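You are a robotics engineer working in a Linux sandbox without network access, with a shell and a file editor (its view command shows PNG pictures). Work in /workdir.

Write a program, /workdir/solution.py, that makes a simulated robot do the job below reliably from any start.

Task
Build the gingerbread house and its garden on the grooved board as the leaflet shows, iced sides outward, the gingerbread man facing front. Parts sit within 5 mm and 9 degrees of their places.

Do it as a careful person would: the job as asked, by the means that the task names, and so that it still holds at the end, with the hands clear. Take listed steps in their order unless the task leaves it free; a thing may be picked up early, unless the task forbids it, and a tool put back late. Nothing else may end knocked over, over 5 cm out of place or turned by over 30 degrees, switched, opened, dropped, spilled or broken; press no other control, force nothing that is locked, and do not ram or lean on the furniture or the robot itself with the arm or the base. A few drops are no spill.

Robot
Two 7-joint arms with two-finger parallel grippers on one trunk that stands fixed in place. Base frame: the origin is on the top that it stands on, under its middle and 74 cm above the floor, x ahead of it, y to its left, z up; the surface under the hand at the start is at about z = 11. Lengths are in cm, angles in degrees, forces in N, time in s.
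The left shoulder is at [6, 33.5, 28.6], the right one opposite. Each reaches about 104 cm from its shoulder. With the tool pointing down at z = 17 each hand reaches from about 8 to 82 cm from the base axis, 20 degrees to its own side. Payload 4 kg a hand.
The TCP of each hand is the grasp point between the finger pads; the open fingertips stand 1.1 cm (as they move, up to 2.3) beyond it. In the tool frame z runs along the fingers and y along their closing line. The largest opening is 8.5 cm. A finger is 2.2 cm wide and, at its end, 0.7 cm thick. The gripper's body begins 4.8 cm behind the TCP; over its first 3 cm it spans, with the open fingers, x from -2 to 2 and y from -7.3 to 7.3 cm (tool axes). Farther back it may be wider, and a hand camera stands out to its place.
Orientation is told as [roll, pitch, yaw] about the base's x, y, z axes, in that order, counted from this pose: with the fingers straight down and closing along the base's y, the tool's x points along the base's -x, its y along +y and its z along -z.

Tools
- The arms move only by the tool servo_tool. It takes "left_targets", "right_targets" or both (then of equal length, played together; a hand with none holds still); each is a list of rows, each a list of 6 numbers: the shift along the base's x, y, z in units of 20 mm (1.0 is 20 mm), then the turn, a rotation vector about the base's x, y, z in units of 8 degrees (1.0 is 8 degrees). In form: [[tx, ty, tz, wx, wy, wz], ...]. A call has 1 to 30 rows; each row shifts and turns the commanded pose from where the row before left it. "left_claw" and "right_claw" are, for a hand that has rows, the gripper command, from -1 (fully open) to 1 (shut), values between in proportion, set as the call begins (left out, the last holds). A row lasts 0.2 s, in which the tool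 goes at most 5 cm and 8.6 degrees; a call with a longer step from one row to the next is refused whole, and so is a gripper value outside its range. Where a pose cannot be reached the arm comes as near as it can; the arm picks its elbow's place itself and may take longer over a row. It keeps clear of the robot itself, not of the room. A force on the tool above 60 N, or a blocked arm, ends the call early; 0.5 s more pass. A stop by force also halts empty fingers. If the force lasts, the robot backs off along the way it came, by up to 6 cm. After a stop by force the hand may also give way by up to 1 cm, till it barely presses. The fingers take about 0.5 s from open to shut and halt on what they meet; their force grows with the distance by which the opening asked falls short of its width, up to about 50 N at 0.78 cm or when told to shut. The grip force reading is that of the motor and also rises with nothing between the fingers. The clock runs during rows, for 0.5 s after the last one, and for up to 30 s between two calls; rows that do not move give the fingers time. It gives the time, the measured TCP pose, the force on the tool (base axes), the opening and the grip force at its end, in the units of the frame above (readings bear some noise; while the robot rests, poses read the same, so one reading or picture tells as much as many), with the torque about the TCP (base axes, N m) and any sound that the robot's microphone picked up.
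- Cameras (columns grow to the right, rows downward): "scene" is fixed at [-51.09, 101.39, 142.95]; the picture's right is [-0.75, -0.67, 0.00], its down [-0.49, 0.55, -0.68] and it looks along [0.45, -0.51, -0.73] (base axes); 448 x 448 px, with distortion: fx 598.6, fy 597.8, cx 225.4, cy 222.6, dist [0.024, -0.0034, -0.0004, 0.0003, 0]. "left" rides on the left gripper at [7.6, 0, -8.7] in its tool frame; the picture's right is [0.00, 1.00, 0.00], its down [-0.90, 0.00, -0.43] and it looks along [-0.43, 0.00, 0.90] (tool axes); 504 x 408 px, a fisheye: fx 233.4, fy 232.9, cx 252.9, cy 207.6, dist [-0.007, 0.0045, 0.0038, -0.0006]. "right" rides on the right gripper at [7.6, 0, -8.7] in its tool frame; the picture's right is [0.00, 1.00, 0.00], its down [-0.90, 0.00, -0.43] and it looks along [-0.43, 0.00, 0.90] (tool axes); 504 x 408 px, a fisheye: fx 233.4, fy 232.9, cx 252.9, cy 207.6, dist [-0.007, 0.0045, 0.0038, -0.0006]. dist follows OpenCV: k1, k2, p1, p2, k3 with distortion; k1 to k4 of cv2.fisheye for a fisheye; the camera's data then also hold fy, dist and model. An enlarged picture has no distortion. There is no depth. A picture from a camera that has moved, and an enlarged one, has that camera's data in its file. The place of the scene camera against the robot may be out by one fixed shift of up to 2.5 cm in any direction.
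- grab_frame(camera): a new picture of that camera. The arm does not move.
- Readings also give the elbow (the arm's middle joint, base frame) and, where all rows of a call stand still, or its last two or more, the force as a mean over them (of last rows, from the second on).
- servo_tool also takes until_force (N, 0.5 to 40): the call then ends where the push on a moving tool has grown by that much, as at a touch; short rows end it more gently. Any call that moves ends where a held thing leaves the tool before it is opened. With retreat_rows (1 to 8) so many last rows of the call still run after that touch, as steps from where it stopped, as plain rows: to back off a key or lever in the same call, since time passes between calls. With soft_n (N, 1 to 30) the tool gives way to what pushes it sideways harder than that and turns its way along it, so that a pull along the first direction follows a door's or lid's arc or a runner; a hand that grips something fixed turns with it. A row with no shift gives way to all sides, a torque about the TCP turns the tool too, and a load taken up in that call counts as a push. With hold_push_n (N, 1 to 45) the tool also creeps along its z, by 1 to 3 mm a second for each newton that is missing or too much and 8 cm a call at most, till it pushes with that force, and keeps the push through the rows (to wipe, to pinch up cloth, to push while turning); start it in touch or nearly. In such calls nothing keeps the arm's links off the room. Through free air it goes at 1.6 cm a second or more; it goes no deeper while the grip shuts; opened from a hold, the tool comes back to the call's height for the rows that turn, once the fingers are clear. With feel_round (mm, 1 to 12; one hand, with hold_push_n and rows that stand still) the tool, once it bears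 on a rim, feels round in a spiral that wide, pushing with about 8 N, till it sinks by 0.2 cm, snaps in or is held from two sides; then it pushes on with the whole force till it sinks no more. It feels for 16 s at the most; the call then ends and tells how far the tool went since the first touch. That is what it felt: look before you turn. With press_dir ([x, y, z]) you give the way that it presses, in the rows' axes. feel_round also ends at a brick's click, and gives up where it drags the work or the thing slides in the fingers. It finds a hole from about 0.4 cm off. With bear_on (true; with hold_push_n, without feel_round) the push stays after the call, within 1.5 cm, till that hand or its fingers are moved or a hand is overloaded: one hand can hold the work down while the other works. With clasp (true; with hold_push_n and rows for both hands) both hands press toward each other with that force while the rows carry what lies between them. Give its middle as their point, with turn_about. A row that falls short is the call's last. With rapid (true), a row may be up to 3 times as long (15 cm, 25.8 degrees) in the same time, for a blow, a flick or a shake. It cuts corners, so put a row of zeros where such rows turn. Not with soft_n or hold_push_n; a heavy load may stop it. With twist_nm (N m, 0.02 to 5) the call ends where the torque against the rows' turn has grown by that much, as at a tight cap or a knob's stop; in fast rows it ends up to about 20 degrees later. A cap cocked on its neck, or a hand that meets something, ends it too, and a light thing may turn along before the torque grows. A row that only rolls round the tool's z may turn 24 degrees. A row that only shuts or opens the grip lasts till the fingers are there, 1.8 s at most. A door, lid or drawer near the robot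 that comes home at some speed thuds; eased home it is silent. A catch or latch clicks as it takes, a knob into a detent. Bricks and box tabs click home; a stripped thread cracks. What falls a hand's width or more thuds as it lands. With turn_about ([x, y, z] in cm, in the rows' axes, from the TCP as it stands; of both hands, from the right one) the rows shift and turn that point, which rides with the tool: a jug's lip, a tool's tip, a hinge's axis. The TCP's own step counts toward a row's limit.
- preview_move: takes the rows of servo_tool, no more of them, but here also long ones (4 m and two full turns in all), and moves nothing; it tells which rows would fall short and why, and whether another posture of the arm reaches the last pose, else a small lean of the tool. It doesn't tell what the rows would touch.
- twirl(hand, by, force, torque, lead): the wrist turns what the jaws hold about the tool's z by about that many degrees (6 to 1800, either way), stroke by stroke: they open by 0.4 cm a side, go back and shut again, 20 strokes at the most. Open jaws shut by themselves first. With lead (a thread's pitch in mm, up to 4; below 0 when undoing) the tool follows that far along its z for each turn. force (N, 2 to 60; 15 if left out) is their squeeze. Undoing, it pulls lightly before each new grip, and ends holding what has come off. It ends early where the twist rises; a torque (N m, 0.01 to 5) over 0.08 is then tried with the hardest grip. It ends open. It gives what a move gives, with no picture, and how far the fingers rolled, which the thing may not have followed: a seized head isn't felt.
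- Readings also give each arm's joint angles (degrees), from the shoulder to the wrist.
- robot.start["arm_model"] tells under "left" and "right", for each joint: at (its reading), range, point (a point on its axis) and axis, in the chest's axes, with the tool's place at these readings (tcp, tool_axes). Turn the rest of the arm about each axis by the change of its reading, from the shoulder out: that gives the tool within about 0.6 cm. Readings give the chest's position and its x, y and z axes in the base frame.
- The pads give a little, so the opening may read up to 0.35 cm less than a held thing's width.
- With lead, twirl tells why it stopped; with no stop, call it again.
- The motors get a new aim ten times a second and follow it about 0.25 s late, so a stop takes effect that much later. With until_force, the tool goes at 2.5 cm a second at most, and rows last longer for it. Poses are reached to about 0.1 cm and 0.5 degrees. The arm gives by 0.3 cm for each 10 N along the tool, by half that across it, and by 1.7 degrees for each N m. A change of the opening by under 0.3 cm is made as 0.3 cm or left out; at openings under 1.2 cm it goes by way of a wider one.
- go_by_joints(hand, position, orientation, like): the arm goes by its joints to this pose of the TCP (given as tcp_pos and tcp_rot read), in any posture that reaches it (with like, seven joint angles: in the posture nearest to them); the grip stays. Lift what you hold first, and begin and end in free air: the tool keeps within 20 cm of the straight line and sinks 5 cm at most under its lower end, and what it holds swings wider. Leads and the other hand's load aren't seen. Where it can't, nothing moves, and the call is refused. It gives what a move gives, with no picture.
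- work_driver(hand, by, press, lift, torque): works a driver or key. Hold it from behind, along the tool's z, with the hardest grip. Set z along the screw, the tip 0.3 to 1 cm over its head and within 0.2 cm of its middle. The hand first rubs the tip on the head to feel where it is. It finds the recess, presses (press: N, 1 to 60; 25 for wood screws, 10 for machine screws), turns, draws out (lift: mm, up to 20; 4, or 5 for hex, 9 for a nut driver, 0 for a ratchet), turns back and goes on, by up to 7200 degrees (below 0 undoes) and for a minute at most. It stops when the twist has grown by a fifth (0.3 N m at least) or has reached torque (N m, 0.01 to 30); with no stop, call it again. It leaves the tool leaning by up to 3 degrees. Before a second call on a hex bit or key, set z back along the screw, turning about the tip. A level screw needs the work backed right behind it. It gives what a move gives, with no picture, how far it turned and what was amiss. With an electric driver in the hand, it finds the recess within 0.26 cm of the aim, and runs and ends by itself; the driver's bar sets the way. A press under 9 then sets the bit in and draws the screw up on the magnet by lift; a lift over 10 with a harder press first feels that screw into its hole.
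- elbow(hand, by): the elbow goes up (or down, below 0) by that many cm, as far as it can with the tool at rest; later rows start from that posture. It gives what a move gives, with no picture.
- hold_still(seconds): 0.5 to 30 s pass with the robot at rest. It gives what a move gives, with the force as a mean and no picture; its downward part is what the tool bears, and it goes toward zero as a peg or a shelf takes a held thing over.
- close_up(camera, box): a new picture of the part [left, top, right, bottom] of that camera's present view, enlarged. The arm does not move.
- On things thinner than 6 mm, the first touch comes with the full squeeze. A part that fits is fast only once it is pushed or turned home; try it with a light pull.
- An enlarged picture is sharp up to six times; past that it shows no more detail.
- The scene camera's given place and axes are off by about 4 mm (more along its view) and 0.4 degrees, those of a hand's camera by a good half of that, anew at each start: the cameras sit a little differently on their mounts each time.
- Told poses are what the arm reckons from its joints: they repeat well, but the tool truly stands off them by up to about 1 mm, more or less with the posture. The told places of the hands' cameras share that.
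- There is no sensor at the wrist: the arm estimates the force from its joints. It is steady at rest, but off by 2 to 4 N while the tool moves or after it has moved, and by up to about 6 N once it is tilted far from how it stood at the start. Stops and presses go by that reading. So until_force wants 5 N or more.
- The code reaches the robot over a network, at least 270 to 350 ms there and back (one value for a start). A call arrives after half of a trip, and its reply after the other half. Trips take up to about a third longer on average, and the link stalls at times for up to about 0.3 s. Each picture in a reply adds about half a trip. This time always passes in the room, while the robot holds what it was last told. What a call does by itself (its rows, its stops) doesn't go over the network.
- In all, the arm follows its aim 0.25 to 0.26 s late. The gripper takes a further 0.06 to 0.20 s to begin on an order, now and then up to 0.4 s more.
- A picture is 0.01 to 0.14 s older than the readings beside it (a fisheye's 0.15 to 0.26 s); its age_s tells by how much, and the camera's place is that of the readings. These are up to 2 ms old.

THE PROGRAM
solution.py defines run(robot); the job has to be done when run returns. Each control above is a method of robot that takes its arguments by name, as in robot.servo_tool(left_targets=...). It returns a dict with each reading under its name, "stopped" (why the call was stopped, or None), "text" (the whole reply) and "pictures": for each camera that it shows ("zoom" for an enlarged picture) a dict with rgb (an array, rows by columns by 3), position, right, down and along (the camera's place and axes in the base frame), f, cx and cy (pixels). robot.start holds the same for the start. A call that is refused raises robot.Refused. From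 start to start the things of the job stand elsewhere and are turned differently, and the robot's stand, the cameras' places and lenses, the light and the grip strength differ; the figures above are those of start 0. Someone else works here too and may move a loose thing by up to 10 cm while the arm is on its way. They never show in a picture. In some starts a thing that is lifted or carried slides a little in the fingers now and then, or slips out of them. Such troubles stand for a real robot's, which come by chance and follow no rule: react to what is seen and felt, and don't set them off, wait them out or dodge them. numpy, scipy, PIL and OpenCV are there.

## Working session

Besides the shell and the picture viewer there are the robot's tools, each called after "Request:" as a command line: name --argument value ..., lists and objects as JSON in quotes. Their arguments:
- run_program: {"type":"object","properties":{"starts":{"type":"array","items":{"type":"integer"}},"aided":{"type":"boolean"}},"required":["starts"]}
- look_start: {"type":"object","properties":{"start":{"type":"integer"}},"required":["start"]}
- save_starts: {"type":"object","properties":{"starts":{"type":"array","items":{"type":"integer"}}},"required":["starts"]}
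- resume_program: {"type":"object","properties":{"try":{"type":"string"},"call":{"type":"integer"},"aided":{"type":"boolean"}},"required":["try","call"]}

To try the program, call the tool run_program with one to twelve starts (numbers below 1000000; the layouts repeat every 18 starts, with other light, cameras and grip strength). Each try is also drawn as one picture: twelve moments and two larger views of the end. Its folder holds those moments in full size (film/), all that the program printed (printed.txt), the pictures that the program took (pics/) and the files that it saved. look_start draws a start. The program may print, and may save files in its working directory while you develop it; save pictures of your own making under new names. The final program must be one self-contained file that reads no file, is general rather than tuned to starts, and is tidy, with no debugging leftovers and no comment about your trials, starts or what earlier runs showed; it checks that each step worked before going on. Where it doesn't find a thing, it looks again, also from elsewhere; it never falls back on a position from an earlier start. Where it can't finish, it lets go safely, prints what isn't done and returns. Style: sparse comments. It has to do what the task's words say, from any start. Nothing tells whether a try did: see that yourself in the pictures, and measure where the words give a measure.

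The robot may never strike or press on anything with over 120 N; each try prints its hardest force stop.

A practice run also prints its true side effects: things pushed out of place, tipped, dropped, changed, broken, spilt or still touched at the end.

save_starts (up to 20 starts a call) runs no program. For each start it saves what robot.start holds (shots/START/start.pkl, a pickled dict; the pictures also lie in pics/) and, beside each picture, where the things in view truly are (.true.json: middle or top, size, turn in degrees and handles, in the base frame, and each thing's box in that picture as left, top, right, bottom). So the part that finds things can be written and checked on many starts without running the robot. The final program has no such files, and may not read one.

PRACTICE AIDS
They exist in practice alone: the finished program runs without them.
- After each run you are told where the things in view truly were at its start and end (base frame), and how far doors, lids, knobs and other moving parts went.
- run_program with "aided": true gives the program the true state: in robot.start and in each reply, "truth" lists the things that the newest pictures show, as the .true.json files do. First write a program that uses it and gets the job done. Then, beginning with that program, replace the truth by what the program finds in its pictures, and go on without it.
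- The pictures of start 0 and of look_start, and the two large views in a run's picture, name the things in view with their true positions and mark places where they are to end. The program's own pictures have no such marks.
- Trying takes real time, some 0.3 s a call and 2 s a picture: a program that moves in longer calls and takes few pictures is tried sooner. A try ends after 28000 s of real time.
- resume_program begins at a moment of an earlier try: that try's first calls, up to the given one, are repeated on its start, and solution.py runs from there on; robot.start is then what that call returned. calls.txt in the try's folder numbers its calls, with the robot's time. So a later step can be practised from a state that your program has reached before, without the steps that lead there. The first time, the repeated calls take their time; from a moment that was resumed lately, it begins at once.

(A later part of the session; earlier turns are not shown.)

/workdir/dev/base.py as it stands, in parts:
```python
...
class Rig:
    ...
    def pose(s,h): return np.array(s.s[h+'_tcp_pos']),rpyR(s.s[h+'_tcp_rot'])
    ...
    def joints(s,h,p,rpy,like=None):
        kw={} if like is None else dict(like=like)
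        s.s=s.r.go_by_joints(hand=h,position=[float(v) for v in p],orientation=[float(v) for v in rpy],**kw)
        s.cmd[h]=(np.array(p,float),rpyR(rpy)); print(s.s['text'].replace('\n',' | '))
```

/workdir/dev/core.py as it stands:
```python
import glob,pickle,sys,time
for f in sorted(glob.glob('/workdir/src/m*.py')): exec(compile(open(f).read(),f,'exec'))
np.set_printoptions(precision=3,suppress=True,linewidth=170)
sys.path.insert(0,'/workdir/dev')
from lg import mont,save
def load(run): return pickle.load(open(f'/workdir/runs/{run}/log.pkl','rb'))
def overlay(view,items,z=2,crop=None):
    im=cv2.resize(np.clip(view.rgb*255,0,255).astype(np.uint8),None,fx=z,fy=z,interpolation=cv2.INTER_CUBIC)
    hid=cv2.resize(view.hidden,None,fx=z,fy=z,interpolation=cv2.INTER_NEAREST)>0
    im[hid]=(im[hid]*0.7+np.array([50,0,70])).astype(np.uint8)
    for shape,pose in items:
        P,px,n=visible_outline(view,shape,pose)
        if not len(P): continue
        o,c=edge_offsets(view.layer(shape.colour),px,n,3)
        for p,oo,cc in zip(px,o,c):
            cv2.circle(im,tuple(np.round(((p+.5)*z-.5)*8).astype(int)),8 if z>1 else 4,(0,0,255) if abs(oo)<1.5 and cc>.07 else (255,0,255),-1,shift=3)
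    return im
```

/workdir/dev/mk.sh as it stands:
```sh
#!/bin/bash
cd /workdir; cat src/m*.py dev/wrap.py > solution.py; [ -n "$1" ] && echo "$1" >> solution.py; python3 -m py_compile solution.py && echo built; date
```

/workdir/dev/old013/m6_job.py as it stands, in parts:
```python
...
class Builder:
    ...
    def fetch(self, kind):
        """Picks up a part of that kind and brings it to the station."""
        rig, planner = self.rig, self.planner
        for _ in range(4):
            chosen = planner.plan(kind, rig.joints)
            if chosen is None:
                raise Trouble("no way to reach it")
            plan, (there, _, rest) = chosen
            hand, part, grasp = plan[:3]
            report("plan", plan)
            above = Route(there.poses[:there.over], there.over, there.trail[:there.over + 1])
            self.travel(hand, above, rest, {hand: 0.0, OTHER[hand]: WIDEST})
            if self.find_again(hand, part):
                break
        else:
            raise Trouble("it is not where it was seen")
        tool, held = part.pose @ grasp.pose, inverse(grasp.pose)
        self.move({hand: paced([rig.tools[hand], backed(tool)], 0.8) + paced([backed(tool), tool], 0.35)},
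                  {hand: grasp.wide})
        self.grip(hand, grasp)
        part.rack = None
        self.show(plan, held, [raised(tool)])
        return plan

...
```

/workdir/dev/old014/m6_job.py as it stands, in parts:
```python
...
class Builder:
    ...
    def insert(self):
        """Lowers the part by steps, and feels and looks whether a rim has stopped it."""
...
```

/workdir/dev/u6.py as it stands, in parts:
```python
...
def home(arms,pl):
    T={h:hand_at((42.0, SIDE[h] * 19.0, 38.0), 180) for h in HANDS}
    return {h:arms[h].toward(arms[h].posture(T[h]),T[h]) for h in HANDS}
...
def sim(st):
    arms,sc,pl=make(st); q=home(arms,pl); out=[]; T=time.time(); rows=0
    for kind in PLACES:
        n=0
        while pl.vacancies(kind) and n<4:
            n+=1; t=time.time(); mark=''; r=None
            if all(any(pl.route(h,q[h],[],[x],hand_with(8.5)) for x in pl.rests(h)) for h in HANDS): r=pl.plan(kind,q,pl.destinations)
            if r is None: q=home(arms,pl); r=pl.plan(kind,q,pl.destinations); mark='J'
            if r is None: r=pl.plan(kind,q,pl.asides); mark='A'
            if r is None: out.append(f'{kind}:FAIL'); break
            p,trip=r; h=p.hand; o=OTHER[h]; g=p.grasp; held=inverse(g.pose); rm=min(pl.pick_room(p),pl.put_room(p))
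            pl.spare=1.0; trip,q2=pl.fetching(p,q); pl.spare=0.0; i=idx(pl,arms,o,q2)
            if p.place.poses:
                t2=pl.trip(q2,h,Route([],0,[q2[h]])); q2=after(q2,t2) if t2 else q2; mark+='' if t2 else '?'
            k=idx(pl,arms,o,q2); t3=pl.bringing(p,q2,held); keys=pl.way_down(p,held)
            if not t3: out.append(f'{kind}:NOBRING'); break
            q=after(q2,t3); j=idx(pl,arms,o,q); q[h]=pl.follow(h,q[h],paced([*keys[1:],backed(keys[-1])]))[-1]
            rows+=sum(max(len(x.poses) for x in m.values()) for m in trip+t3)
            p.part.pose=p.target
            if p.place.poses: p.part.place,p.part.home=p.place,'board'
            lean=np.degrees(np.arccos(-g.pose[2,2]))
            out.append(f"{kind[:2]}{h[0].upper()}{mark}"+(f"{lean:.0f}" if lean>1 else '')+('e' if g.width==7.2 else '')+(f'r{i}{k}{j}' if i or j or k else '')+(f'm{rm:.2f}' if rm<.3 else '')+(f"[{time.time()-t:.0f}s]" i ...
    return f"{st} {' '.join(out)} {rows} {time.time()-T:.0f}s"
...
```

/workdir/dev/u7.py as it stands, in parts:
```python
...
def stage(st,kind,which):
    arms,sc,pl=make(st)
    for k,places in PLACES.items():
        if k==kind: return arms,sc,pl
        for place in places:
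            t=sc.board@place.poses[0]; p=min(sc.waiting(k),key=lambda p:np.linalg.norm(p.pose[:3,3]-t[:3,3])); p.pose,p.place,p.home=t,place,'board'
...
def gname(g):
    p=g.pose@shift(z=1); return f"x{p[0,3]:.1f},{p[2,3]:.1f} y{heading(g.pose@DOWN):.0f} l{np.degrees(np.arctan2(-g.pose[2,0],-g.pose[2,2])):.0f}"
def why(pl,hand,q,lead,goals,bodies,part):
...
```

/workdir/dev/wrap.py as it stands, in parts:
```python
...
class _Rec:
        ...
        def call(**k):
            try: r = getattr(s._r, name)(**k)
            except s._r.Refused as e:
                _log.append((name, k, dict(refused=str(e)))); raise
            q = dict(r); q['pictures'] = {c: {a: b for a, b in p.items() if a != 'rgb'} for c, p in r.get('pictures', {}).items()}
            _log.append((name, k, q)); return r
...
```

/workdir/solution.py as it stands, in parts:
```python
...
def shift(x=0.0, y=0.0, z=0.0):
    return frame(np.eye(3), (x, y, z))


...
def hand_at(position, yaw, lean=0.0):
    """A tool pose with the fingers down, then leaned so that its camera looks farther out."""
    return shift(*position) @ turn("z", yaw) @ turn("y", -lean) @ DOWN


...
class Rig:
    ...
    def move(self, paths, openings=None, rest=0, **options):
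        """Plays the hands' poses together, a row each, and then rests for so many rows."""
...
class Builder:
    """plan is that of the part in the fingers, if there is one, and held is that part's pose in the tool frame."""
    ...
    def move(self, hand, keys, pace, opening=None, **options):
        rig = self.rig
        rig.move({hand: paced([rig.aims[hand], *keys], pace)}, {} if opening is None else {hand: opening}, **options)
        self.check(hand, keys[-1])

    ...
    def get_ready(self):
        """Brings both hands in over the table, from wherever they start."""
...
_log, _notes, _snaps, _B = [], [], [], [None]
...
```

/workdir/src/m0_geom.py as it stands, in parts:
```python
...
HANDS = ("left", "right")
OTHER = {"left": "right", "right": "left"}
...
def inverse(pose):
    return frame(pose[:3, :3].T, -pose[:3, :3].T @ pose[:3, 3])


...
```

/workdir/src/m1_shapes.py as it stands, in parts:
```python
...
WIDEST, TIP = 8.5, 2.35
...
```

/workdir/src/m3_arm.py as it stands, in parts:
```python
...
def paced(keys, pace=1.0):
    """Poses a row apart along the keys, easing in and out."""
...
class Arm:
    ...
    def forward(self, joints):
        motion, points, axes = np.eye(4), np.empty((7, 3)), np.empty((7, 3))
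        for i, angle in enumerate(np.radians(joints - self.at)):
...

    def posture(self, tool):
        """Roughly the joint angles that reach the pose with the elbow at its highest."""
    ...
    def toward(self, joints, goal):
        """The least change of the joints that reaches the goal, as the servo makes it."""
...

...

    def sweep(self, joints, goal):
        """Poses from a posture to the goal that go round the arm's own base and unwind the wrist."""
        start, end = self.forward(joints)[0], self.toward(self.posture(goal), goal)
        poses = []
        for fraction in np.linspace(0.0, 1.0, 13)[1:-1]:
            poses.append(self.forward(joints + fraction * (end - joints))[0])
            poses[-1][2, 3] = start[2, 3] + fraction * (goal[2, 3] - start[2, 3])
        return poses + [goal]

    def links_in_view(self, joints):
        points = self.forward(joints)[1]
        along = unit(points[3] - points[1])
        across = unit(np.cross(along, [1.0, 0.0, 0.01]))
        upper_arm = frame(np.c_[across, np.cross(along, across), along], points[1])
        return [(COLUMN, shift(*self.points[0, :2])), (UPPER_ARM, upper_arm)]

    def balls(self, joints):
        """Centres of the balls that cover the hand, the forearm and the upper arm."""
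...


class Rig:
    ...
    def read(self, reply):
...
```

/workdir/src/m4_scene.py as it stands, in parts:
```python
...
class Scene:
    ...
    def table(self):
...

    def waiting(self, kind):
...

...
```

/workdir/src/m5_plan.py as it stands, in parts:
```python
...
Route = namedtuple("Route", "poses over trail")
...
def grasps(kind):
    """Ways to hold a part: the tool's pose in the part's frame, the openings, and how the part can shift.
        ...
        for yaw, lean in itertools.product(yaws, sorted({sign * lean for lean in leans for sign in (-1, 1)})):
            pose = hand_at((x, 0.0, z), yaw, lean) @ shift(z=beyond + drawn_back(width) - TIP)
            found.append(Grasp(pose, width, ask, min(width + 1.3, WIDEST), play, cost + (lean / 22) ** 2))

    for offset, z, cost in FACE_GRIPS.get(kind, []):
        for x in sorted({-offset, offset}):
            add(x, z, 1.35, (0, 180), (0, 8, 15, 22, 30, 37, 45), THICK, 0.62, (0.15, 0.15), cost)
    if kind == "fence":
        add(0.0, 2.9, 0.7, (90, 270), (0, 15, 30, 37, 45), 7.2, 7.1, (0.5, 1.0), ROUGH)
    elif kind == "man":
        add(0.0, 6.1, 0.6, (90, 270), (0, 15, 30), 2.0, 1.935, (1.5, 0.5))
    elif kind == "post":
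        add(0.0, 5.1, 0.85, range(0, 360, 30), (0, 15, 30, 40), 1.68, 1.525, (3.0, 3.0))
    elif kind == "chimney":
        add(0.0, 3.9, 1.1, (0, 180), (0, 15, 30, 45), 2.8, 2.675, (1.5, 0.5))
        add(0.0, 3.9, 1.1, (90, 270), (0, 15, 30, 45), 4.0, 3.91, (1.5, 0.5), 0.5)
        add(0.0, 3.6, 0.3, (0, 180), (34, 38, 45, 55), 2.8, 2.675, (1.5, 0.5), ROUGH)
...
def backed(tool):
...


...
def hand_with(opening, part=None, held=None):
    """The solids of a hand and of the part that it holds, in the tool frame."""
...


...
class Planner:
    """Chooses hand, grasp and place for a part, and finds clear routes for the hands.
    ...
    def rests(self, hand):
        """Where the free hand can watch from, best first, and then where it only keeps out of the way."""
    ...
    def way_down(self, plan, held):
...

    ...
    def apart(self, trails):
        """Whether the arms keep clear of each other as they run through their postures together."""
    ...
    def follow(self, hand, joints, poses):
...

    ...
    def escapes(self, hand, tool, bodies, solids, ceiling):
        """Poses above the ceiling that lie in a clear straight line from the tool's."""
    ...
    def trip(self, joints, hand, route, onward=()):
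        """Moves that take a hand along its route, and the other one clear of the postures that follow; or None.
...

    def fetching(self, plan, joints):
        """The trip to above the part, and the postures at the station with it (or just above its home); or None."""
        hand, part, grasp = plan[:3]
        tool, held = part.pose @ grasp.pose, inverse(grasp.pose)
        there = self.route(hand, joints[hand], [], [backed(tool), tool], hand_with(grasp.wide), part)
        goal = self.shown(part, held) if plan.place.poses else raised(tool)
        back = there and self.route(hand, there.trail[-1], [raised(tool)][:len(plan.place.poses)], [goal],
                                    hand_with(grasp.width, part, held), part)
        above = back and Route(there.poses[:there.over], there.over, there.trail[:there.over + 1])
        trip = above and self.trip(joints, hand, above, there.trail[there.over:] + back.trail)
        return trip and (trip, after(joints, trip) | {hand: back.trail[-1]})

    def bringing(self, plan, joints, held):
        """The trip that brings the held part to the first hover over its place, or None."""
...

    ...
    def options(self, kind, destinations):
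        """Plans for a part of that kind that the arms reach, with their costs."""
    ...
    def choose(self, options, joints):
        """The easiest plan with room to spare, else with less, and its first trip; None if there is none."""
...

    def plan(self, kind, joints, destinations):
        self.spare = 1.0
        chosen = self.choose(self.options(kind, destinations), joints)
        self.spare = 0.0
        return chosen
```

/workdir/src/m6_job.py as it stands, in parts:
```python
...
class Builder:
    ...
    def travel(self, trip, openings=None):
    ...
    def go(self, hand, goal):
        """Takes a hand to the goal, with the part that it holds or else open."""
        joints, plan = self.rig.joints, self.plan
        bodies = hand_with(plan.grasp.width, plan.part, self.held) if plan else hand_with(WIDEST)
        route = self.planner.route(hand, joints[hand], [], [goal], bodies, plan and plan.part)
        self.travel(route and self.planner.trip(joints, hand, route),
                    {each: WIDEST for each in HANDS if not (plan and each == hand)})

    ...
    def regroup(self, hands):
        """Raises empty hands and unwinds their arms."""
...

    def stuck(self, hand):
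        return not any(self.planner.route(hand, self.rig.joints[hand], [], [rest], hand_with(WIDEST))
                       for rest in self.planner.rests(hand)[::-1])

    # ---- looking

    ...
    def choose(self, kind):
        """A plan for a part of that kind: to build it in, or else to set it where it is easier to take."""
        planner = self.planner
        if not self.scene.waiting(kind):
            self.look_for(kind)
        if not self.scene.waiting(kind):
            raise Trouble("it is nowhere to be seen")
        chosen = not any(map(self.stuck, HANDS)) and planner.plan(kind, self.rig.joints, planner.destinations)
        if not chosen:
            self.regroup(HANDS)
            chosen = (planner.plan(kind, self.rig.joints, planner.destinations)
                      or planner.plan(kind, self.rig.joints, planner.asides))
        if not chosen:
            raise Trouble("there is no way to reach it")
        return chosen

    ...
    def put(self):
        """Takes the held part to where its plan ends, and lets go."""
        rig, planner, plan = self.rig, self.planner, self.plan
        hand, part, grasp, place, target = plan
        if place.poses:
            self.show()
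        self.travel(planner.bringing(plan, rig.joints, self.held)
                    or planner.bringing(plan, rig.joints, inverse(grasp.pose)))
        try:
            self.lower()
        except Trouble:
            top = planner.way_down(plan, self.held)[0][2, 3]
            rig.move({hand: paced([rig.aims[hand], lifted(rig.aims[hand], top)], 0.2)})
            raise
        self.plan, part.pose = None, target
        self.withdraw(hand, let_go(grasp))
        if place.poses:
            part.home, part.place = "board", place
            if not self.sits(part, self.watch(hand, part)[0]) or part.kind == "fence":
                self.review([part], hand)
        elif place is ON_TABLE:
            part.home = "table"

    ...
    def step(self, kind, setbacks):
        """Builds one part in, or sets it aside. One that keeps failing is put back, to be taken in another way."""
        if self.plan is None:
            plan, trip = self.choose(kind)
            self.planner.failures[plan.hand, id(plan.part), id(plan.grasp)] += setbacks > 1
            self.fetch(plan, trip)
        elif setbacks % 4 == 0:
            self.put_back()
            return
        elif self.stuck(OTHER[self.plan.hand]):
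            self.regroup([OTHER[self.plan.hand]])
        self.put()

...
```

```bash
cd /workdir; cat dev/e1.py | head -60; ls shots/7 shots/7/pics
```

```text
def _exp(robot):
    b = Builder(robot); b.get_ready(); b.survey(); rig, scene = b.rig, b.scene
    rng = np.random.default_rng(int(robot.start['left_tcp_pos'][0] * 100))
    for kind, asks, n in [('roof', [1.89, 1.92, 2.0, 1.98], 8)] * 2 + [('chimney', [2.70, 2.68, 2.66], 8), ('post', [1.55, 1.53, 1.51], 8)]:
        chosen = b.planner.plan(kind, rig.joints)
        if chosen is None: continue
        plan, (there, _, rest) = chosen; hand, part, grasp = plan[:3]
        if kind == 'chimney' and grasp.width > 3: asks = [a + 1.2 for a in asks]
        b.travel(hand, Route(there.poses[:there.over], there.over, there.trail[:there.over + 1]), rest, {hand: 0.0, OTHER[hand]: WIDEST})
        scene.find_again(part, rig.look(hand), near=False)
        tool = part.pose @ grasp.pose; out = [f"l{np.degrees(np.arccos(-tool[2,2])):.0f} {kind}"]; wide = grasp.wide
        order = (asks[:2] * 2 + asks[2:3] * 3 + asks[3:] * 2) if kind == 'roof' else np.repeat(asks, 3)
        for ask in order:
            rig.move({hand: paced([rig.aims[hand], backed(tool)], .8)})
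            rig.move({}, {hand: 0.0}, rest=1)
            rig.move({}, {hand: wide}, rest=1)
            rig.move({hand: paced([rig.aims[hand], tool @ shift(y=rng.uniform(-.1, .1))], .5)})
            t = _log[-1][2]['time_s']; rig.move({}, {hand: ask}, rest=2)
            s = f"{ask:.2f}:{rig.opening[hand]:.2f}/{rig.squeeze[hand]:.1f}" + (f"/t{_log[-1][2]['time_s']-t:.1f}" if _log[-1][2]['time_s']-t > 1.85 else '') + ('L' if rig.stopped else '')
            out.append(s); bad = rig.stopped or rig.squeeze[hand] > 20
            rig.move({}, {hand: wide}, rest=1)
            if bad: break
        rig.move({hand: paced([rig.aims[hand], backed(tool), shift(z=8) @ backed(tool)], .8)})
        _notes.append(' '.join(out)); part.kind = 'x'
_run = _exp
shots/7:
pics
start.pkl

shots/7/pics:
000_left.json
000_left.png
000_left.true.json
000_right.json
000_right.png
000_right.true.json
000_scene.json
000_scene.png
000_scene.true.json
```

```bash
cd /workdir; cat > /tmp/q.py <<'E'
import sys; sys.path.insert(0,'/workdir/dev')
from u7 import *
arms,sc,pl=stage(7,'chimney',0); q=home(arms,pl); part=sc.waiting('chimney')[0]; pl.spare=1.0
print(sc.table())
for g in grasps('chimney'):
    if gname(g).endswith('y0 l34'):
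        tool=part.pose@g.pose; arm=arms['right']; j=arm.posture(tool); print(j, arm.balls(j)[4:,:3]); 
        print(arm.forward(j)[1])
        solids=sc.solids(part)
        for e in pl.escapes('right',backed(tool),hand_with(g.wide),solids,19.1):
            j=arm.posture(e); print(e[:3,3],j,arm.balls(j)[4:,1].min())
E
python3 /tmp/q.py
```

```text
[-20.474  59.526 -65.58   57.82 ]
[-110.257   36.659    0.     140.701   -5.439   36.627   -0.447] [[ -3.098 -57.967  30.917]
 [ -3.135 -57.439  41.384]
 [ -3.172 -56.911  51.851]
 [ -3.209 -56.383  62.318]
 [ -1.034 -50.491  53.879]
 [  1.141 -44.6    45.439]
 [  3.316 -38.708  37.   ]]
[[  5.99  -33.     15.73 ]
 [  5.49  -32.816  28.56 ]
 [  0.541 -44.374  45.437]
 [ -3.209 -56.383  62.318]
 [ -2.946 -57.498  41.499]
 [ -3.098 -57.967  30.917]
 [  1.032 -49.561  17.03 ]]
[  3.058 -45.122  21.524] [-110.758   10.161    0.     126.313   -3.035   77.429   -3.739] -60.223379089059975
[ 10.584 -45.122  21.524] [-95.836   8.105   0.    129.007 -11.518  75.504 -14.064] -60.19514017214693
[ -2.264 -39.8    21.524] [-125.551    7.563    0.     129.695    5.443   76.437    6.611] -54.927880909618544
[ -4.468 -45.122  21.524] [-123.259   14.087    0.     120.808    4.094   78.923    5.189] -60.24558734220203
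```

View /workdir/shots/7/pics/000_scene.png

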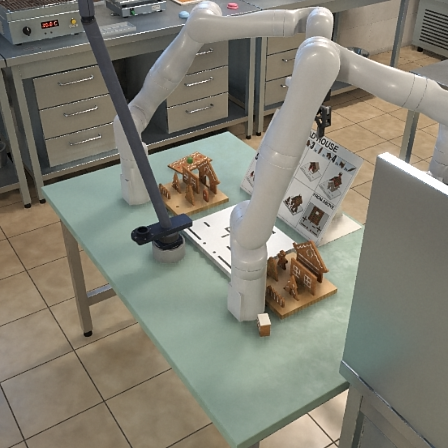

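```bash
cd /workdir; python3 - <<'E'
import re
p='src/m3_arm.py'; s=open(p).read()
old=s[s.index('    def sweep(self'):s.index('    def links_in_view')]
new='''    def sweep(self, joints, goal):
        """Poses from a posture to the goal that go round the arm's own base, folded in, and unwind the wrist."""
        start, end = self.forward(joints)[0], self.toward(self.posture(goal), goal)
        poses = []
        for fraction in np.linspace(0.0, 1.0, 13)[1:-1]:
            shares = np.full(7, fraction)
            shares[1::2] += np.sign(end[3] - joints[3]) * fraction * (1.0 - fraction)
            poses.append(self.forward(joints + shares * (end - joints))[0])
            poses[-1][2, 3] = start[2, 3] + shares[1] * (goal[2, 3] - start[2, 3])
        return poses + [goal]

'''
open(p,'w').write(s.replace(old,new))
E
python3 dev/u7.py 7 chimney 0 0.3 16; (time python3 dev/u6.py "range(18)") 2>&1 | tail -24
```

```text
chimney [  4.652 -41.861] 64 board [21.359 -6.049]
  left 
  right [x-0.6,4.4 y0 l34 1.5 put-0.1 s0.0 bring:follow,links]
0 plR waR waL15x-1.0 doL doL8x0.4 roR roL12 chR loR8 loL8 upR8 upL maR feL22 feR22x1.4 poL15 poL30r103 657 32s
1 plR8 waR waL15x-1.0 doL doLx0.4 roL12 roR27 chR15 loR loL15 upR upL8 maR feR15 feL45[9s]x-1.4 poR poL15 672 32s
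2 plR waR waL15x-1.0 doL doL8x0.4 roL12 roR12 chR loR loL15 upR8 upL8 maR feR15 feL22 poR poL30 634 25s
3 plR waR waL15x-1.0 doL doL8x0.4 roL roR27 chR loR loL8 upL8 upR maR feR15 feL22 poR poL15 631 26s
4 plR waR waL15x-1.0 doL doLx0.4 roL roR12 chR loR loL15 upR upL8 maR feR15 feL30r001 poR poL30 650 24s
5 plR waR waL15x-1.0 doL doL8x0.4 roL12 roR27 chR loR loL15 upR upL8 maR feR15 feL22 poL15 poR15 681 30s
6 plR waR15 waL22 doL8r001 doL15x0.4 roR12 roL27 chR45 loRJ15 loL15 upL8r400 upR8r500 maR feR15r400 feL15r400[9s]x1.4 poR poL 774 38s
7 plR waL15r500 waRr400x-1.8 doL15r001 doRr401x0.4 roRr004 roL12r004 chRA34@[ 46. -46.] chR loLJ15[66s] loLr501 upR8r500 upRA45 upL8r400 maLr500 feRJ15r400m0.19 feRA37e feR22r001x-2.6 poR15r400 poRA15r004[9s]@[ 46. -46.] poR 907 125s
8 plR waR waL15x-1.0 doL doL8x0.4 roL12 roR20 chR loR loL8 upR upL8 maR feR15 feL22 poR15 poL30r001 653 26s
9 plR waR waL15x-1.0 doL doL8x0.4 roL27 roR27 chR loR loL8 upL8 upR maR feR15 feL22 poR poL15 637 23s
10 plR waR waL15x-1.0 doL doL8x0.4 roL12 roR20 chR15 loR8 loL8 upL8r400 upR8r500 maR feL37r001 feL8r400 poL poR15 681 28s
11 plR waR waL15x-1.0 doL doL8x0.4 roL12 roR20 chR30 loR loL8 upR8 upL8 maR feR15 feL15 poR poL 653 24s
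12 plR waR waL15x-1.0 doL doL8x0.4 roL12 roR27 chR loL8 loR8 upR8 upL maR feL22 feR30x1.4 poRJ[199s] poL 661 226s
13 plR waR8 waL15x-1.0 doL doL8x0.4 roRr003 roof:NOBRING chR loL15 loR15 upL8 upL8r501 maR feL30r001 feL15r501 poL poR15 658 33s
14 plR waL15r500 waRr500x-1.8 doL15r001 doRr401x0.4 roR20 roL27 chRr001 loL15 loR37r001m0.30[25s] upR8r400 upRA45 upL8r400 maLr500 feRJ15r401x2.6 feRA37e feL8r400 poR15 poL 798 69s
15 plR waR waL15x-1.0 doL doLx0.4 roR12 roL27 chR loR loL15 upR8 upL8 maR feR15 feL22 poR poL15 669 26s
16 plR waR waL15x-1.0 doL doL8x0.4 roR12 roL27 chR loL loR8 upL8 upR8 maL15r300 feL22 feR15 poL poR15 624 22s
17 plR waR8 waL15x-1.0 doL doL8x0.4 roof:NOBRING chLr100 loR8 loL15 upR8 upL8 maR feL30r001 feR30r001x1.4 poL poR15 551 18s

real	7m19.753s
user	13m39.349s
sys	0m0.207s
```

```bash
cd /workdir; cat > /tmp/q.py <<'E'
import sys; sys.path.insert(0,'/workdir/dev')
from u7 import *
import u6
orig=Planner.bringing
def br(s,plan,joints,held):
    r=orig(s,plan,joints,held)
    if not r and s.spare==0:
        hand,part,grasp=plan[:3]; keys=s.way_down(plan,held); b=hand_with(grasp.width,part,held)
        route=s.route(hand,joints[hand],[],keys[:2],b,part)
        onward=route and s.follow(hand,route.trail[-1],paced([*keys[1:],backed(keys[-1])]))
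        print(part.kind,hand,gname(grasp),'route',bool(route),'onward',bool(onward), joints, why(s,hand,joints[hand],[],keys[:2],b,part))
        if route: print(route.trail[-1], s.arms[hand].posture(keys[1]))
        if onward:
            other,ahead=OTHER[hand],[route.trail[-1],*onward]
            for rest in s.rests(other):
                a=s.apart({hand: ahead, other: [s.arms[other].posture(rest)]}); way=a and s.route(other,joints[other],[],[rest],hand_with(WIDEST))
                print(rest[:3,3],a,bool(way),way and s.apart({hand: ahead, other: way.trail[-1:]}), why(s,other,joints[other],[],[rest],hand_with(WIDEST),None))
        raise SystemExit
    return r
Planner.bringing=br
print(sim(int(sys.argv[1])))
E
python3 /tmp/q.py 13 & python3 /tmp/q.py 17 > /tmp/o17; wait; cat /tmp/o17
```

```text
roof left x-0.1,2.5 y75 l20 route False onward False {'left': array([ 36.509,  19.915, -39.385,  98.569,  13.645,  66.392, -79.706]), 'right': array([  8.457,  -8.265,  18.263, 119.821, -30.138,  82.822, -61.521])} follow
roof right x-0.0,2.3 y90 l0 route True onward False {'left': array([-32.507,  -6.935, -10.625, 118.892, -32.266,  86.068, -56.063]), 'right': array([ 43.878,  22.844, -26.827,  92.183,  10.926,  67.583, -73.092])} followdown,sweepBOA
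[-11.586  35.004 -47.138 129.536 -70.793   9.303  38.662] [ 23.378  25.967   0.    129.792 -86.431  34.292  50.244]
```

```bash
cd /workdir; grep -l "elbow(" dev/*.py dev/old0*/* 2>/dev/null; grep -h "elbow" runs/*/calls.txt | head -5; grep -n "elbow" dev/base.py dev/t*.py dev/x*.py dev/w*.py | head
```

```text
(no output)
```

```bash
cd /workdir; python3 - <<'E'
p='src/m5_plan.py'; s=open(p).read()
old=s[s.index('    def plan(self, kind, joints, destinations):'):]
new='''    def plan(self, kind, joints, destinations):
        self.spare = 1.0
        chosen = not any(self.stuck(hand, joints) for hand in HANDS) and self.choose(
            self.options(kind, destinations), joints)
        self.spare = 0.0
        return chosen

    def warily(self, work, *arguments):
        """The work's result with wide margins, or else with narrow ones."""
        self.spare = 1.0
        result = work(*arguments)
        self.spare = 0.0
        return result or work(*arguments)
'''
s=s.replace(old,new)
s=s.replace('''    def fetching(self, plan, joints):''','''    def stuck(self, hand, joints):
        return not any(self.route(hand, joints[hand], [], [rest], hand_with(WIDEST)) for rest in self.rests(hand)[::-1])

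    def going(self, hand, joints, goal, bodies, without):
        route = self.route(hand, joints[hand], [], [goal], bodies, without)
        return route and self.trip(joints, hand, route)

    def fetching(self, plan, joints):''')
open(p,'w').write(s)
p='src/m6_job.py'; s=open(p).read()
s=s.replace('''        joints, plan = self.rig.joints, self.plan
        bodies = hand_with(plan.grasp.width, plan.part, self.held) if plan else hand_with(WIDEST)
        route = self.planner.route(hand, joints[hand], [], [goal], bodies, plan and plan.part)
        self.travel(route and self.planner.trip(joints, hand, route),
''','''        planner, plan = self.planner, self.plan
        bodies = hand_with(plan.grasp.width, plan.part, self.held) if plan else hand_with(WIDEST)
        self.travel(planner.warily(planner.going, hand, self.rig.joints, goal, bodies, plan and plan.part),
''')
s=s.replace('''    def stuck(self, hand):
        return not any(self.planner.route(hand, self.rig.joints[hand], [], [rest], hand_with(WIDEST))
                       for rest in self.planner.rests(hand)[::-1])

''','')
s=s.replace("chosen = not any(map(self.stuck, HANDS)) and planner.plan(","chosen = planner.plan(")
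s=s.replace('''        self.travel(planner.bringing(plan, rig.joints, self.held)
                    or planner.bringing(plan, rig.joints, inverse(grasp.pose)))
''','''        self.travel(planner.warily(planner.bringing, plan, rig.joints, self.held)
                    or planner.warily(planner.bringing, plan, rig.joints, inverse(grasp.pose)))
''')
s=s.replace('''        elif self.stuck(OTHER[self.plan.hand]):
            self.regroup([OTHER[self.plan.hand]])
''','''        else:
            self.rig.call("elbow", hand=self.plan.hand, by=30.0)
            if self.planner.stuck(OTHER[self.plan.hand], self.rig.joints):
                self.regroup([OTHER[self.plan.hand]])
''')
open(p,'w').write(s)
p='dev/u6.py'; s=open(p).read()
s=s.replace("if all(any(pl.route(h,q[h],[],[x],hand_with(8.5)) for x in pl.rests(h)) for h in HANDS): r=pl.plan","r=pl.plan")
s=s.replace("t2=pl.trip(q2,h,Route([],0,[q2[h]]))","t2=pl.warily(pl.trip,q2,h,Route([],0,[q2[h]]))").replace("t3=pl.bringing(p,q2,held)","t3=pl.warily(pl.bringing,p,q2,held)")
open(p,'w').write(s)
E
(time python3 dev/u6.py "[12,13,17,7]") 2>&1 | tail -24
```

```text
12 plR waR waL15x-1.0 doL doL8x0.4 roL12 roR27 chR loL8 loR8 upR8 upL maR feL22 feR30r001x1.4 poR poL 665 29s
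13 plR waR8 waL15x-1.0 doLr001 doL8x0.4 roRr003 roL20r004 chR loL8 loR15 upL8 upL8r501 maR feL30r001 feL15r501 poL poR15 763 33s
17 plR waR8 waL15x-1.0 doL doL8x0.4 roR roL chLr100 loR8 loL15 upR8 upL8 maR feL30r001 feR30r001x1.4 poL poR15 707 25s
7 plR waL15r500 waRr400x-1.8 doL15r001 doRr401x0.4 roRr004 roL12r005 chRA34@[ 46. -46.] chRr001 loL15 loLr501 upR8r501 upRA45 upL8r401 maLr401B feR22r401x2.6 feRA37e feL8r401 poR15 poRA15r004@[ 46. -46.] poR 925 65s

real	1m38.365s
user	2m30.871s
sys	0m0.160s
```

```bash
cd /workdir; cat > dev/e3.py <<'E'

def _exp(robot):
    b = Builder(robot); b.get_ready(); rig = b.rig
    out = []
    for ask in np.arange(6.95, 7.26, 0.02):
        rig.move({}, dict.fromkeys(HANDS, 0.0), rest=1)
        rig.move({}, dict.fromkeys(HANDS, 8.5), rest=1)
        rig.move({}, dict.fromkeys(HANDS, ask), rest=2)
        out.append(f"{ask:.2f}:{rig.opening['left']:.2f}/{rig.opening['right']:.2f}/{rig.squeeze['left']:.1f}")
    print(' '.join(out))
    for goal in (hand_at((30, -5, 28), 180), hand_at((20, 0, 28), 120, 20)):
        rig.move({'right': paced([rig.aims['right'], hand_at((42, -45, 38), 180)])})
        rig.move({'left': paced([rig.aims['left'], goal])}); print(rig.joints['left'], rig.tools['left'][:3, 3], _log[-1][2]['time_s'])
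        rig.call('elbow', hand='left', by=30.0); print(rig.joints['left'], rig.tools['left'][:3, 3], _log[-1][2]['time_s'], rig.stopped, _log[-1][2]['text'][:150])
        rig.move({'left': paced([rig.aims['left'], shift(z=2) @ goal])}); print(rig.joints['left'], rig.tools['left'][:3, 3])
_run = _exp
E
dev/mk.sh; cat dev/e3.py >> solution.py
```

```text
built
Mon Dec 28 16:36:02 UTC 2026
```

Request:
run_program --starts '[3]' --aided true

```text
start 3: the program ran to its end; ended at 115 s after 59 calls; force stops 0; side effects: none; picture: runs/018_start3/film.png
truly, at the start (base frame, cm): grooved board middle [33.6, 9.1, 0.9], turned -88.0 degrees; doorway gable middle [43.5, 38.5, 6.7], turned -90.0 degrees; plain gable middle [43.5, -16.5, 6.7], turned -90.0 degrees; biscuit door middle [38.5, 31.7, 3.1], turned -90.0 degrees; gingerbread man middle [38.5, -10.3, 3.9], turned -90.0 degrees; window wall middle [38.5, 41.7, 4.1], turned -90.0 degrees; lower tree half middle [33.5, 33.9, 4.3], turned -90.0 degrees; upper tree half middle [33.5, 43.1, 4.4], turned -90.0 degrees; biscuit fence middle [28.5, 42.5, 2.5], turned -90.0 degrees; candy post middle [45.9, 28.2, 3.2], turned -32.0 degrees; window wall middle [38.5, -19.7, 4.1], turned -90.0 degrees; lower tree half middle [33.5, -11.9, 4.3], turned -90.0 degrees; upper tree half middle [33.5, -21.1, 4.4], turned -90.0 degrees; biscuit fence middle [28.5, -20.5, 2.5], turned -90.0 degrees; candy post middle [55.7, -16.7, 3.2], turned -8.0 degrees; roof panel middle [33.7, 59.6, 1.3], turned 75.0 degrees
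truly, at the end (base frame, cm): grooved board middle [33.6, 9.1, 0.9], turned -88.0 degrees; doorway gable middle [43.5, 38.5, 6.7], turned -90.0 degrees; plain gable middle [43.5, -16.5, 6.7], turned -90.0 degrees; biscuit door middle [38.5, 31.7, 3.1], turned -90.0 degrees; gingerbread man middle [38.5, -10.3, 3.9], turned -90.0 degrees; window wall middle [38.5, 41.7, 4.1], turned -90.0 degrees; lower tree half middle [33.5, 33.9, 4.3], turned -90.0 degrees; upper tree half middle [33.5, 43.1, 4.4], turned -90.0 degrees; biscuit fence middle [28.5, 42.5, 2.5], turned -90.0 degrees; candy post middle [45.9, 28.2, 3.2], turned -32.0 degrees; window wall middle [38.5, -19.7, 4.1], turned -90.0 degrees; lower tree half middle [33.5, -11.9, 4.3], turned -90.0 degrees; upper tree half middle [33.5, -21.1, 4.4], turned -90.0 degrees; biscuit fence middle [28.5, -20.5, 2.5], turned -90.0 degrees; candy post middle [55.7, -16.7, 3.2], turned -8.0 degrees; roof panel middle [33.7, 59.6, 1.3], turned 75.0 degrees
6.95:6.99/6.92/0.1 6.97:7.05/7.05/0.1 6.99:6.99/6.99/0.0 7.01:6.99/6.99/0.0 7.03:6.99/7.05/0.0 7.05:7.12/7.05/0.1 7.07:7.12/7.12/0.0 7.09:7.12/7.12/0.1 7.11:7.12/7.12/0.2 7.13:7.12/7.12/0.1 7.15:7.20/7.20/0.1 7.17:7.20/7.23/0.0 7.19:7.23/7.20/0.0 7.21:7.23/7.23/0.1 7.23:7.20/7.23/0.0 7.25:7.23/7.23/0.2
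[ 48.8  21.3 -12.9  85.6   5.   73.5 -61.9] [30.   -5.04 28.08] 105.5
[ 48.7  21.3 -12.8  85.6   4.9  73.5 -61.9] [30.04 -5.   28.08] 106.6 None time_s: 106.6
left_tcp_pos: [30.04, -5.0, 28.08]
left_tcp_rot: [0.0, 0.2, 179.8]
left_wrist_force: [2.3, -0.1, -1.3]
left_moment: [0.12, 0.3, -0.07]
l
[ 48.7  20.5 -12.9  83.1   4.7  76.8 -61.6] [30.04 -4.97 30.04]
[ 47.5  25.7 -27.   85.    6.6  91.2 -15.2] [20.04 -0.03 28.01] 111.6
[60.4 23.4 -7.1 85.5  0.3 90.9 -7.6] [ 2.004e+01 -2.000e-02  2.801e+01] 113.4 None time_s: 113.4
left_tcp_pos: [20.04, -0.02, 28.01]
left_tcp_rot: [0.0, -19.8, 120.1]
left_wrist_force: [3.7, 0.7, -2.5]
left_moment: [0.03, 0.64, 0.1]

[60.3 22.5 -7.3 83.   0.2 94.2 -7.6] [2.000e+01 2.000e-02 3.007e+01]
placed 0
```

```bash
cd /workdir; sed -i 's/7\.2, 7\.1, (0\.5, 1\.0), ROUGH/7.2, 7.12, (0.5, 1.0), ROUGH/' src/m5_plan.py; grep -n "7.12" src/m5_plan.py; dev/mk.sh
```

```text
41:        add(0.0, 2.9, 0.7, (90, 270), (0, 15, 30, 37, 45), 7.2, 7.12, (0.5, 1.0), ROUGH)
built
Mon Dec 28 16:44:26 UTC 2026
```

Request:
run_program --starts '[1,7,14,17]' --aided true

```text
start 1: the program ran to its end; ended at 725 s after 444 calls; force stops 0; side effects: none; picture: runs/019_start1/film.png
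truly, at the start (base frame, cm): grooved board middle [33.5, 22.0, 0.9], turned -92.0 degrees; doorway gable middle [43.5, 48.5, 6.7], turned -90.0 degrees; plain gable middle [43.5, -6.5, 6.7], turned -90.0 degrees; biscuit door middle [38.5, 41.7, 3.1], turned -90.0 degrees; gingerbread man middle [38.5, -0.3, 3.9], turned -90.0 degrees; window wall middle [38.5, 51.7, 4.1], turned -90.0 degrees; lower tree half middle [33.5, 43.9, 4.3], turned -90.0 degrees; upper tree half middle [33.5, 53.1, 4.4], turned -90.0 degrees; biscuit fence middle [28.5, 52.5, 2.5], turned -90.0 degrees; candy post middle [38.5, 60.3, 3.2], turned 134.0 degrees; window wall middle [38.5, -9.7, 4.1], turned -90.0 degrees; lower tree half middle [33.5, -1.9, 4.3], turned -90.0 degrees; upper tree half middle [33.5, -11.1, 4.4], turned -90.0 degrees; biscuit fence middle [28.5, -10.5, 2.5], turned -90.0 degrees; candy post middle [54.4, -4.5, 3.2], turned 85.0 degrees; roof panel middle [14.7, 65.8, 1.3], turned -90.0 degrees
truly, at the end (base frame, cm): grooved board middle [33.5, 22.0, 0.9], turned -92.0 degrees; doorway gable middle [32.3, 22.1, 6.9], turned -91.0 degrees; plain gable middle [43.6, 21.8, 6.9], turned 89.0 degrees; biscuit door middle [30.1, 24.3, 3.3], turned 179.0 degrees; gingerbread man middle [27.4, 18.0, 4.1], turned -92.0 degrees; lower tree half middle [28.9, 32.8, 4.5], turned -92.0 degrees; upper tree half middle [28.9, 32.8, 5.8], turned 178.0 degrees; biscuit fence middle [22.9, 30.9, 2.7], turned -92.0 degrees; candy post middle [22.8, 25.1, 3.8], turned 41.0 degrees; window wall middle [37.9, 16.8, 4.3], turned -2.0 degrees; lower tree half middle [28.4, 11.6, 4.5], turned -91.0 degrees; upper tree half middle [28.4, 11.6, 5.8], turned 179.0 degrees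; biscuit fence middle [22.5, 13.8, 2.7], turned -92.0 degrees; candy post middle [22.6, 19.6, 3.8], turned 53.0 degrees; roof panel middle [38.0, 26.2, 11.2], turned -91.0 degrees; roof panel middle [37.9, 17.6, 11.2], turned -91.0 degrees
The house and its garden are built.
placed 17

start 7: the program ran to its end; ended at 1068 s after 597 calls; force stops 0; side effects: none; picture: runs/019_start7/film.png
truly, at the start (base frame, cm): grooved board middle [21.3, -6.1, 0.9], turned -89.0 degrees; doorway gable middle [28.5, 23.5, 6.7], turned -90.0 degrees; plain gable middle [28.5, -31.5, 6.7], turned -90.0 degrees; biscuit door middle [23.5, 16.7, 3.1], turned -90.0 degrees; gingerbread man middle [23.5, -25.3, 3.9], turned -90.0 degrees; window wall middle [23.5, 26.7, 4.1], turned -90.0 degrees; lower tree half middle [18.5, 18.9, 4.3], turned -90.0 degrees; upper tree half middle [18.5, 28.1, 4.4], turned -90.0 degrees; biscuit fence middle [13.5, 27.5, 2.5], turned -90.0 degrees; window wall middle [23.5, -34.7, 4.1], turned -90.0 degrees; lower tree half middle [18.5, -26.9, 4.3], turned -90.0 degrees; upper tree half middle [18.5, -36.1, 4.4], turned -90.0 degrees; biscuit fence middle [13.5, -35.5, 2.5], turned -90.0 degrees; candy post middle [34.3, -25.1, 3.2], turned 109.0 degrees; roof panel middle [32.8, 43.2, 1.3], turned 102.0 degrees; roof panel middle [42.3, -47.9, 1.3], turned -85.0 degrees
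truly, at the end (base frame, cm): grooved board middle [21.3, -6.1, 0.9], turned -89.0 degrees; doorway gable middle [20.1, -6.1, 6.9], turned -89.0 degrees; plain gable middle [31.5, -5.9, 6.9], turned 91.0 degrees; biscuit door middle [17.8, -4.0, 3.3], turned -179.0 degrees; gingerbread man middle [15.4, -10.4, 4.1], turned -89.0 degrees; lower tree half middle [16.3, 4.3, 4.5], turned -89.0 degrees; upper tree half middle [16.8, -16.8, 5.8], turned 1.0 degrees; biscuit fence middle [10.6, -14.8, 2.7], turned 91.0 degrees; candy post middle [10.4, -3.7, 3.8], turned 170.0 degrees; window wall middle [25.7, -0.9, 4.3], turned -179.0 degrees; lower tree half middle [16.7, -16.8, 4.5], turned -89.0 degrees; upper tree half middle [16.2, 4.4, 5.8], turned -180.0 degrees; biscuit fence middle [10.3, 2.2, 2.7], turned -89.0 degrees; candy post middle [10.5, -9.1, 3.8], turned 171.0 degrees; roof panel middle [26.0, -10.3, 11.2], turned -89.0 degrees; roof panel middle [25.6, -1.7, 11.2], turned 91.0 degrees
Not in place: chimney
placed 16

start 14: the program ran to its end; ended at 1708 s after 1090 calls; force stops 0; side effects: none; picture: runs/019_start14/film.png
truly, at the start (base frame, cm): grooved board middle [21.2, -4.8, 0.9], turned -88.0 degrees; doorway gable middle [28.5, 23.5, 6.7], turned -90.0 degrees; plain gable middle [28.5, -31.5, 6.7], turned -90.0 degrees; biscuit door middle [23.5, 16.7, 3.1], turned -90.0 degrees; gingerbread man middle [23.5, -25.3, 3.9], turned -90.0 degrees; window wall middle [23.5, 26.7, 4.1], turned -90.0 degrees; lower tree half middle [18.5, 18.9, 4.3], turned -90.0 degrees; upper tree half middle [18.5, 28.1, 4.4], turned -90.0 degrees; biscuit fence middle [13.5, 27.5, 2.5], turned -90.0 degrees; candy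 post middle [20.9, 12.7, 3.2], turned 96.0 degrees; window wall middle [23.5, -34.7, 4.1], turned -90.0 degrees; lower tree half middle [18.5, -26.9, 4.3], turned -90.0 degrees; upper tree half middle [18.5, -36.1, 4.4], turned -90.0 degrees; biscuit fence middle [13.5, -35.5, 2.5], turned -90.0 degrees; candy post middle [28.9, -42.1, 3.2], turned 132.0 degrees; roof panel middle [21.1, 45.4, 1.3], turned -112.0 degrees
truly, at the end (base frame, cm): grooved board middle [21.2, -4.8, 0.9], turned -88.0 degrees; doorway gable middle [20.1, -4.8, 6.9], turned -88.0 degrees; plain gable middle [31.4, -4.4, 6.9], turned 92.0 degrees; gingerbread man middle [15.3, -9.3, 4.1], turned -88.0 degrees; lower tree half middle [16.0, 5.6, 4.5], turned -88.0 degrees; upper tree half middle [16.8, -15.6, 5.8], turned 2.0 degrees; biscuit fence middle [10.1, 3.3, 2.7], turned 92.0 degrees; candy post middle [10.3, -2.5, 3.8], turned 158.0 degrees; window wall middle [25.6, 0.5, 4.3], turned -178.0 degrees; lower tree half middle [16.8, -15.6, 4.5], turned -88.0 degrees; upper tree half middle [16.0, 5.6, 5.8], turned -178.0 degrees; biscuit fence middle [10.7, -13.7, 2.7], turned -88.0 degrees; candy post middle [10.5, -7.9, 3.8], turned -105.0 degrees; roof panel middle [25.4, -0.3, 11.2], turned -88.0 degrees; roof panel middle [25.8, -8.9, 11.2], turned -88.0 degrees; biscuit chimney middle [28.7, -4.5, 14.9], turned -88.0 degrees
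Not in place: chimney
placed 16

start 17: the program ran to its end; ended at 761 s after 450 calls; force stops 0; side effects: none; picture: runs/019_start17/film.png
truly, at the start (base frame, cm): grooved board middle [32.3, 5.1, 0.9], turned -96.0 degrees; doorway gable middle [38.5, 33.5, 6.7], turned -90.0 degrees; plain gable middle [38.5, -21.5, 6.7], turned -90.0 degrees; biscuit door middle [33.5, 26.7, 3.1], turned -90.0 degrees; gingerbread man middle [33.5, -15.3, 3.9], turned -90.0 degrees; window wall middle [33.5, 36.7, 4.1], turned -90.0 degrees; lower tree half middle [28.5, 28.9, 4.3], turned -90.0 degrees; upper tree half middle [28.5, 38.1, 4.4], turned -90.0 degrees; biscuit fence middle [23.5, 37.5, 2.5], turned -90.0 degrees; candy post middle [51.3, 35.7, 3.2], turned 56.0 degrees; window wall middle [33.5, -24.7, 4.1], turned -90.0 degrees; lower tree half middle [28.5, -16.9, 4.3], turned -90.0 degrees; upper tree half middle [28.5, -26.1, 4.4], turned -90.0 degrees; biscuit fence middle [23.5, -25.5, 2.5], turned -90.0 degrees; candy post middle [15.7, -10.6, 3.2], turned -159.0 degrees; roof panel middle [43.6, 54.2, 1.3], turned 46.0 degrees
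truly, at the end (base frame, cm): grooved board middle [32.3, 5.1, 0.9], turned -95.0 degrees; doorway gable middle [31.1, 5.3, 6.9], turned -95.0 degrees; plain gable middle [42.4, 4.1, 6.9], turned 84.0 degrees; biscuit door middle [29.1, 7.7, 3.3], turned 174.0 degrees; gingerbread man middle [25.9, 1.6, 4.1], turned -95.0 degrees; window wall middle [37.2, 9.8, 4.3], turned 175.0 degrees; lower tree half middle [28.5, 16.1, 4.5], turned -96.0 degrees; upper tree half middle [28.5, 16.1, 5.8], turned 175.0 degrees; biscuit fence middle [22.4, 14.7, 2.7], turned 85.0 degrees; candy post middle [21.8, 8.9, 3.8], turned -9.0 degrees; window wall middle [36.4, -0.4, 4.3], turned -6.0 degrees; lower tree half middle [26.5, -5.0, 4.5], turned -95.0 degrees; upper tree half middle [26.5, -4.9, 5.8], turned 175.0 degrees; biscuit fence middle [20.7, -2.3, 2.7], turned -95.0 degrees; candy post middle [21.3, 3.4, 3.8], turned -164.0 degrees; roof panel middle [37.1, 9.0, 11.2], turned -96.0 degrees
The house and its garden are built.
placed 17
```

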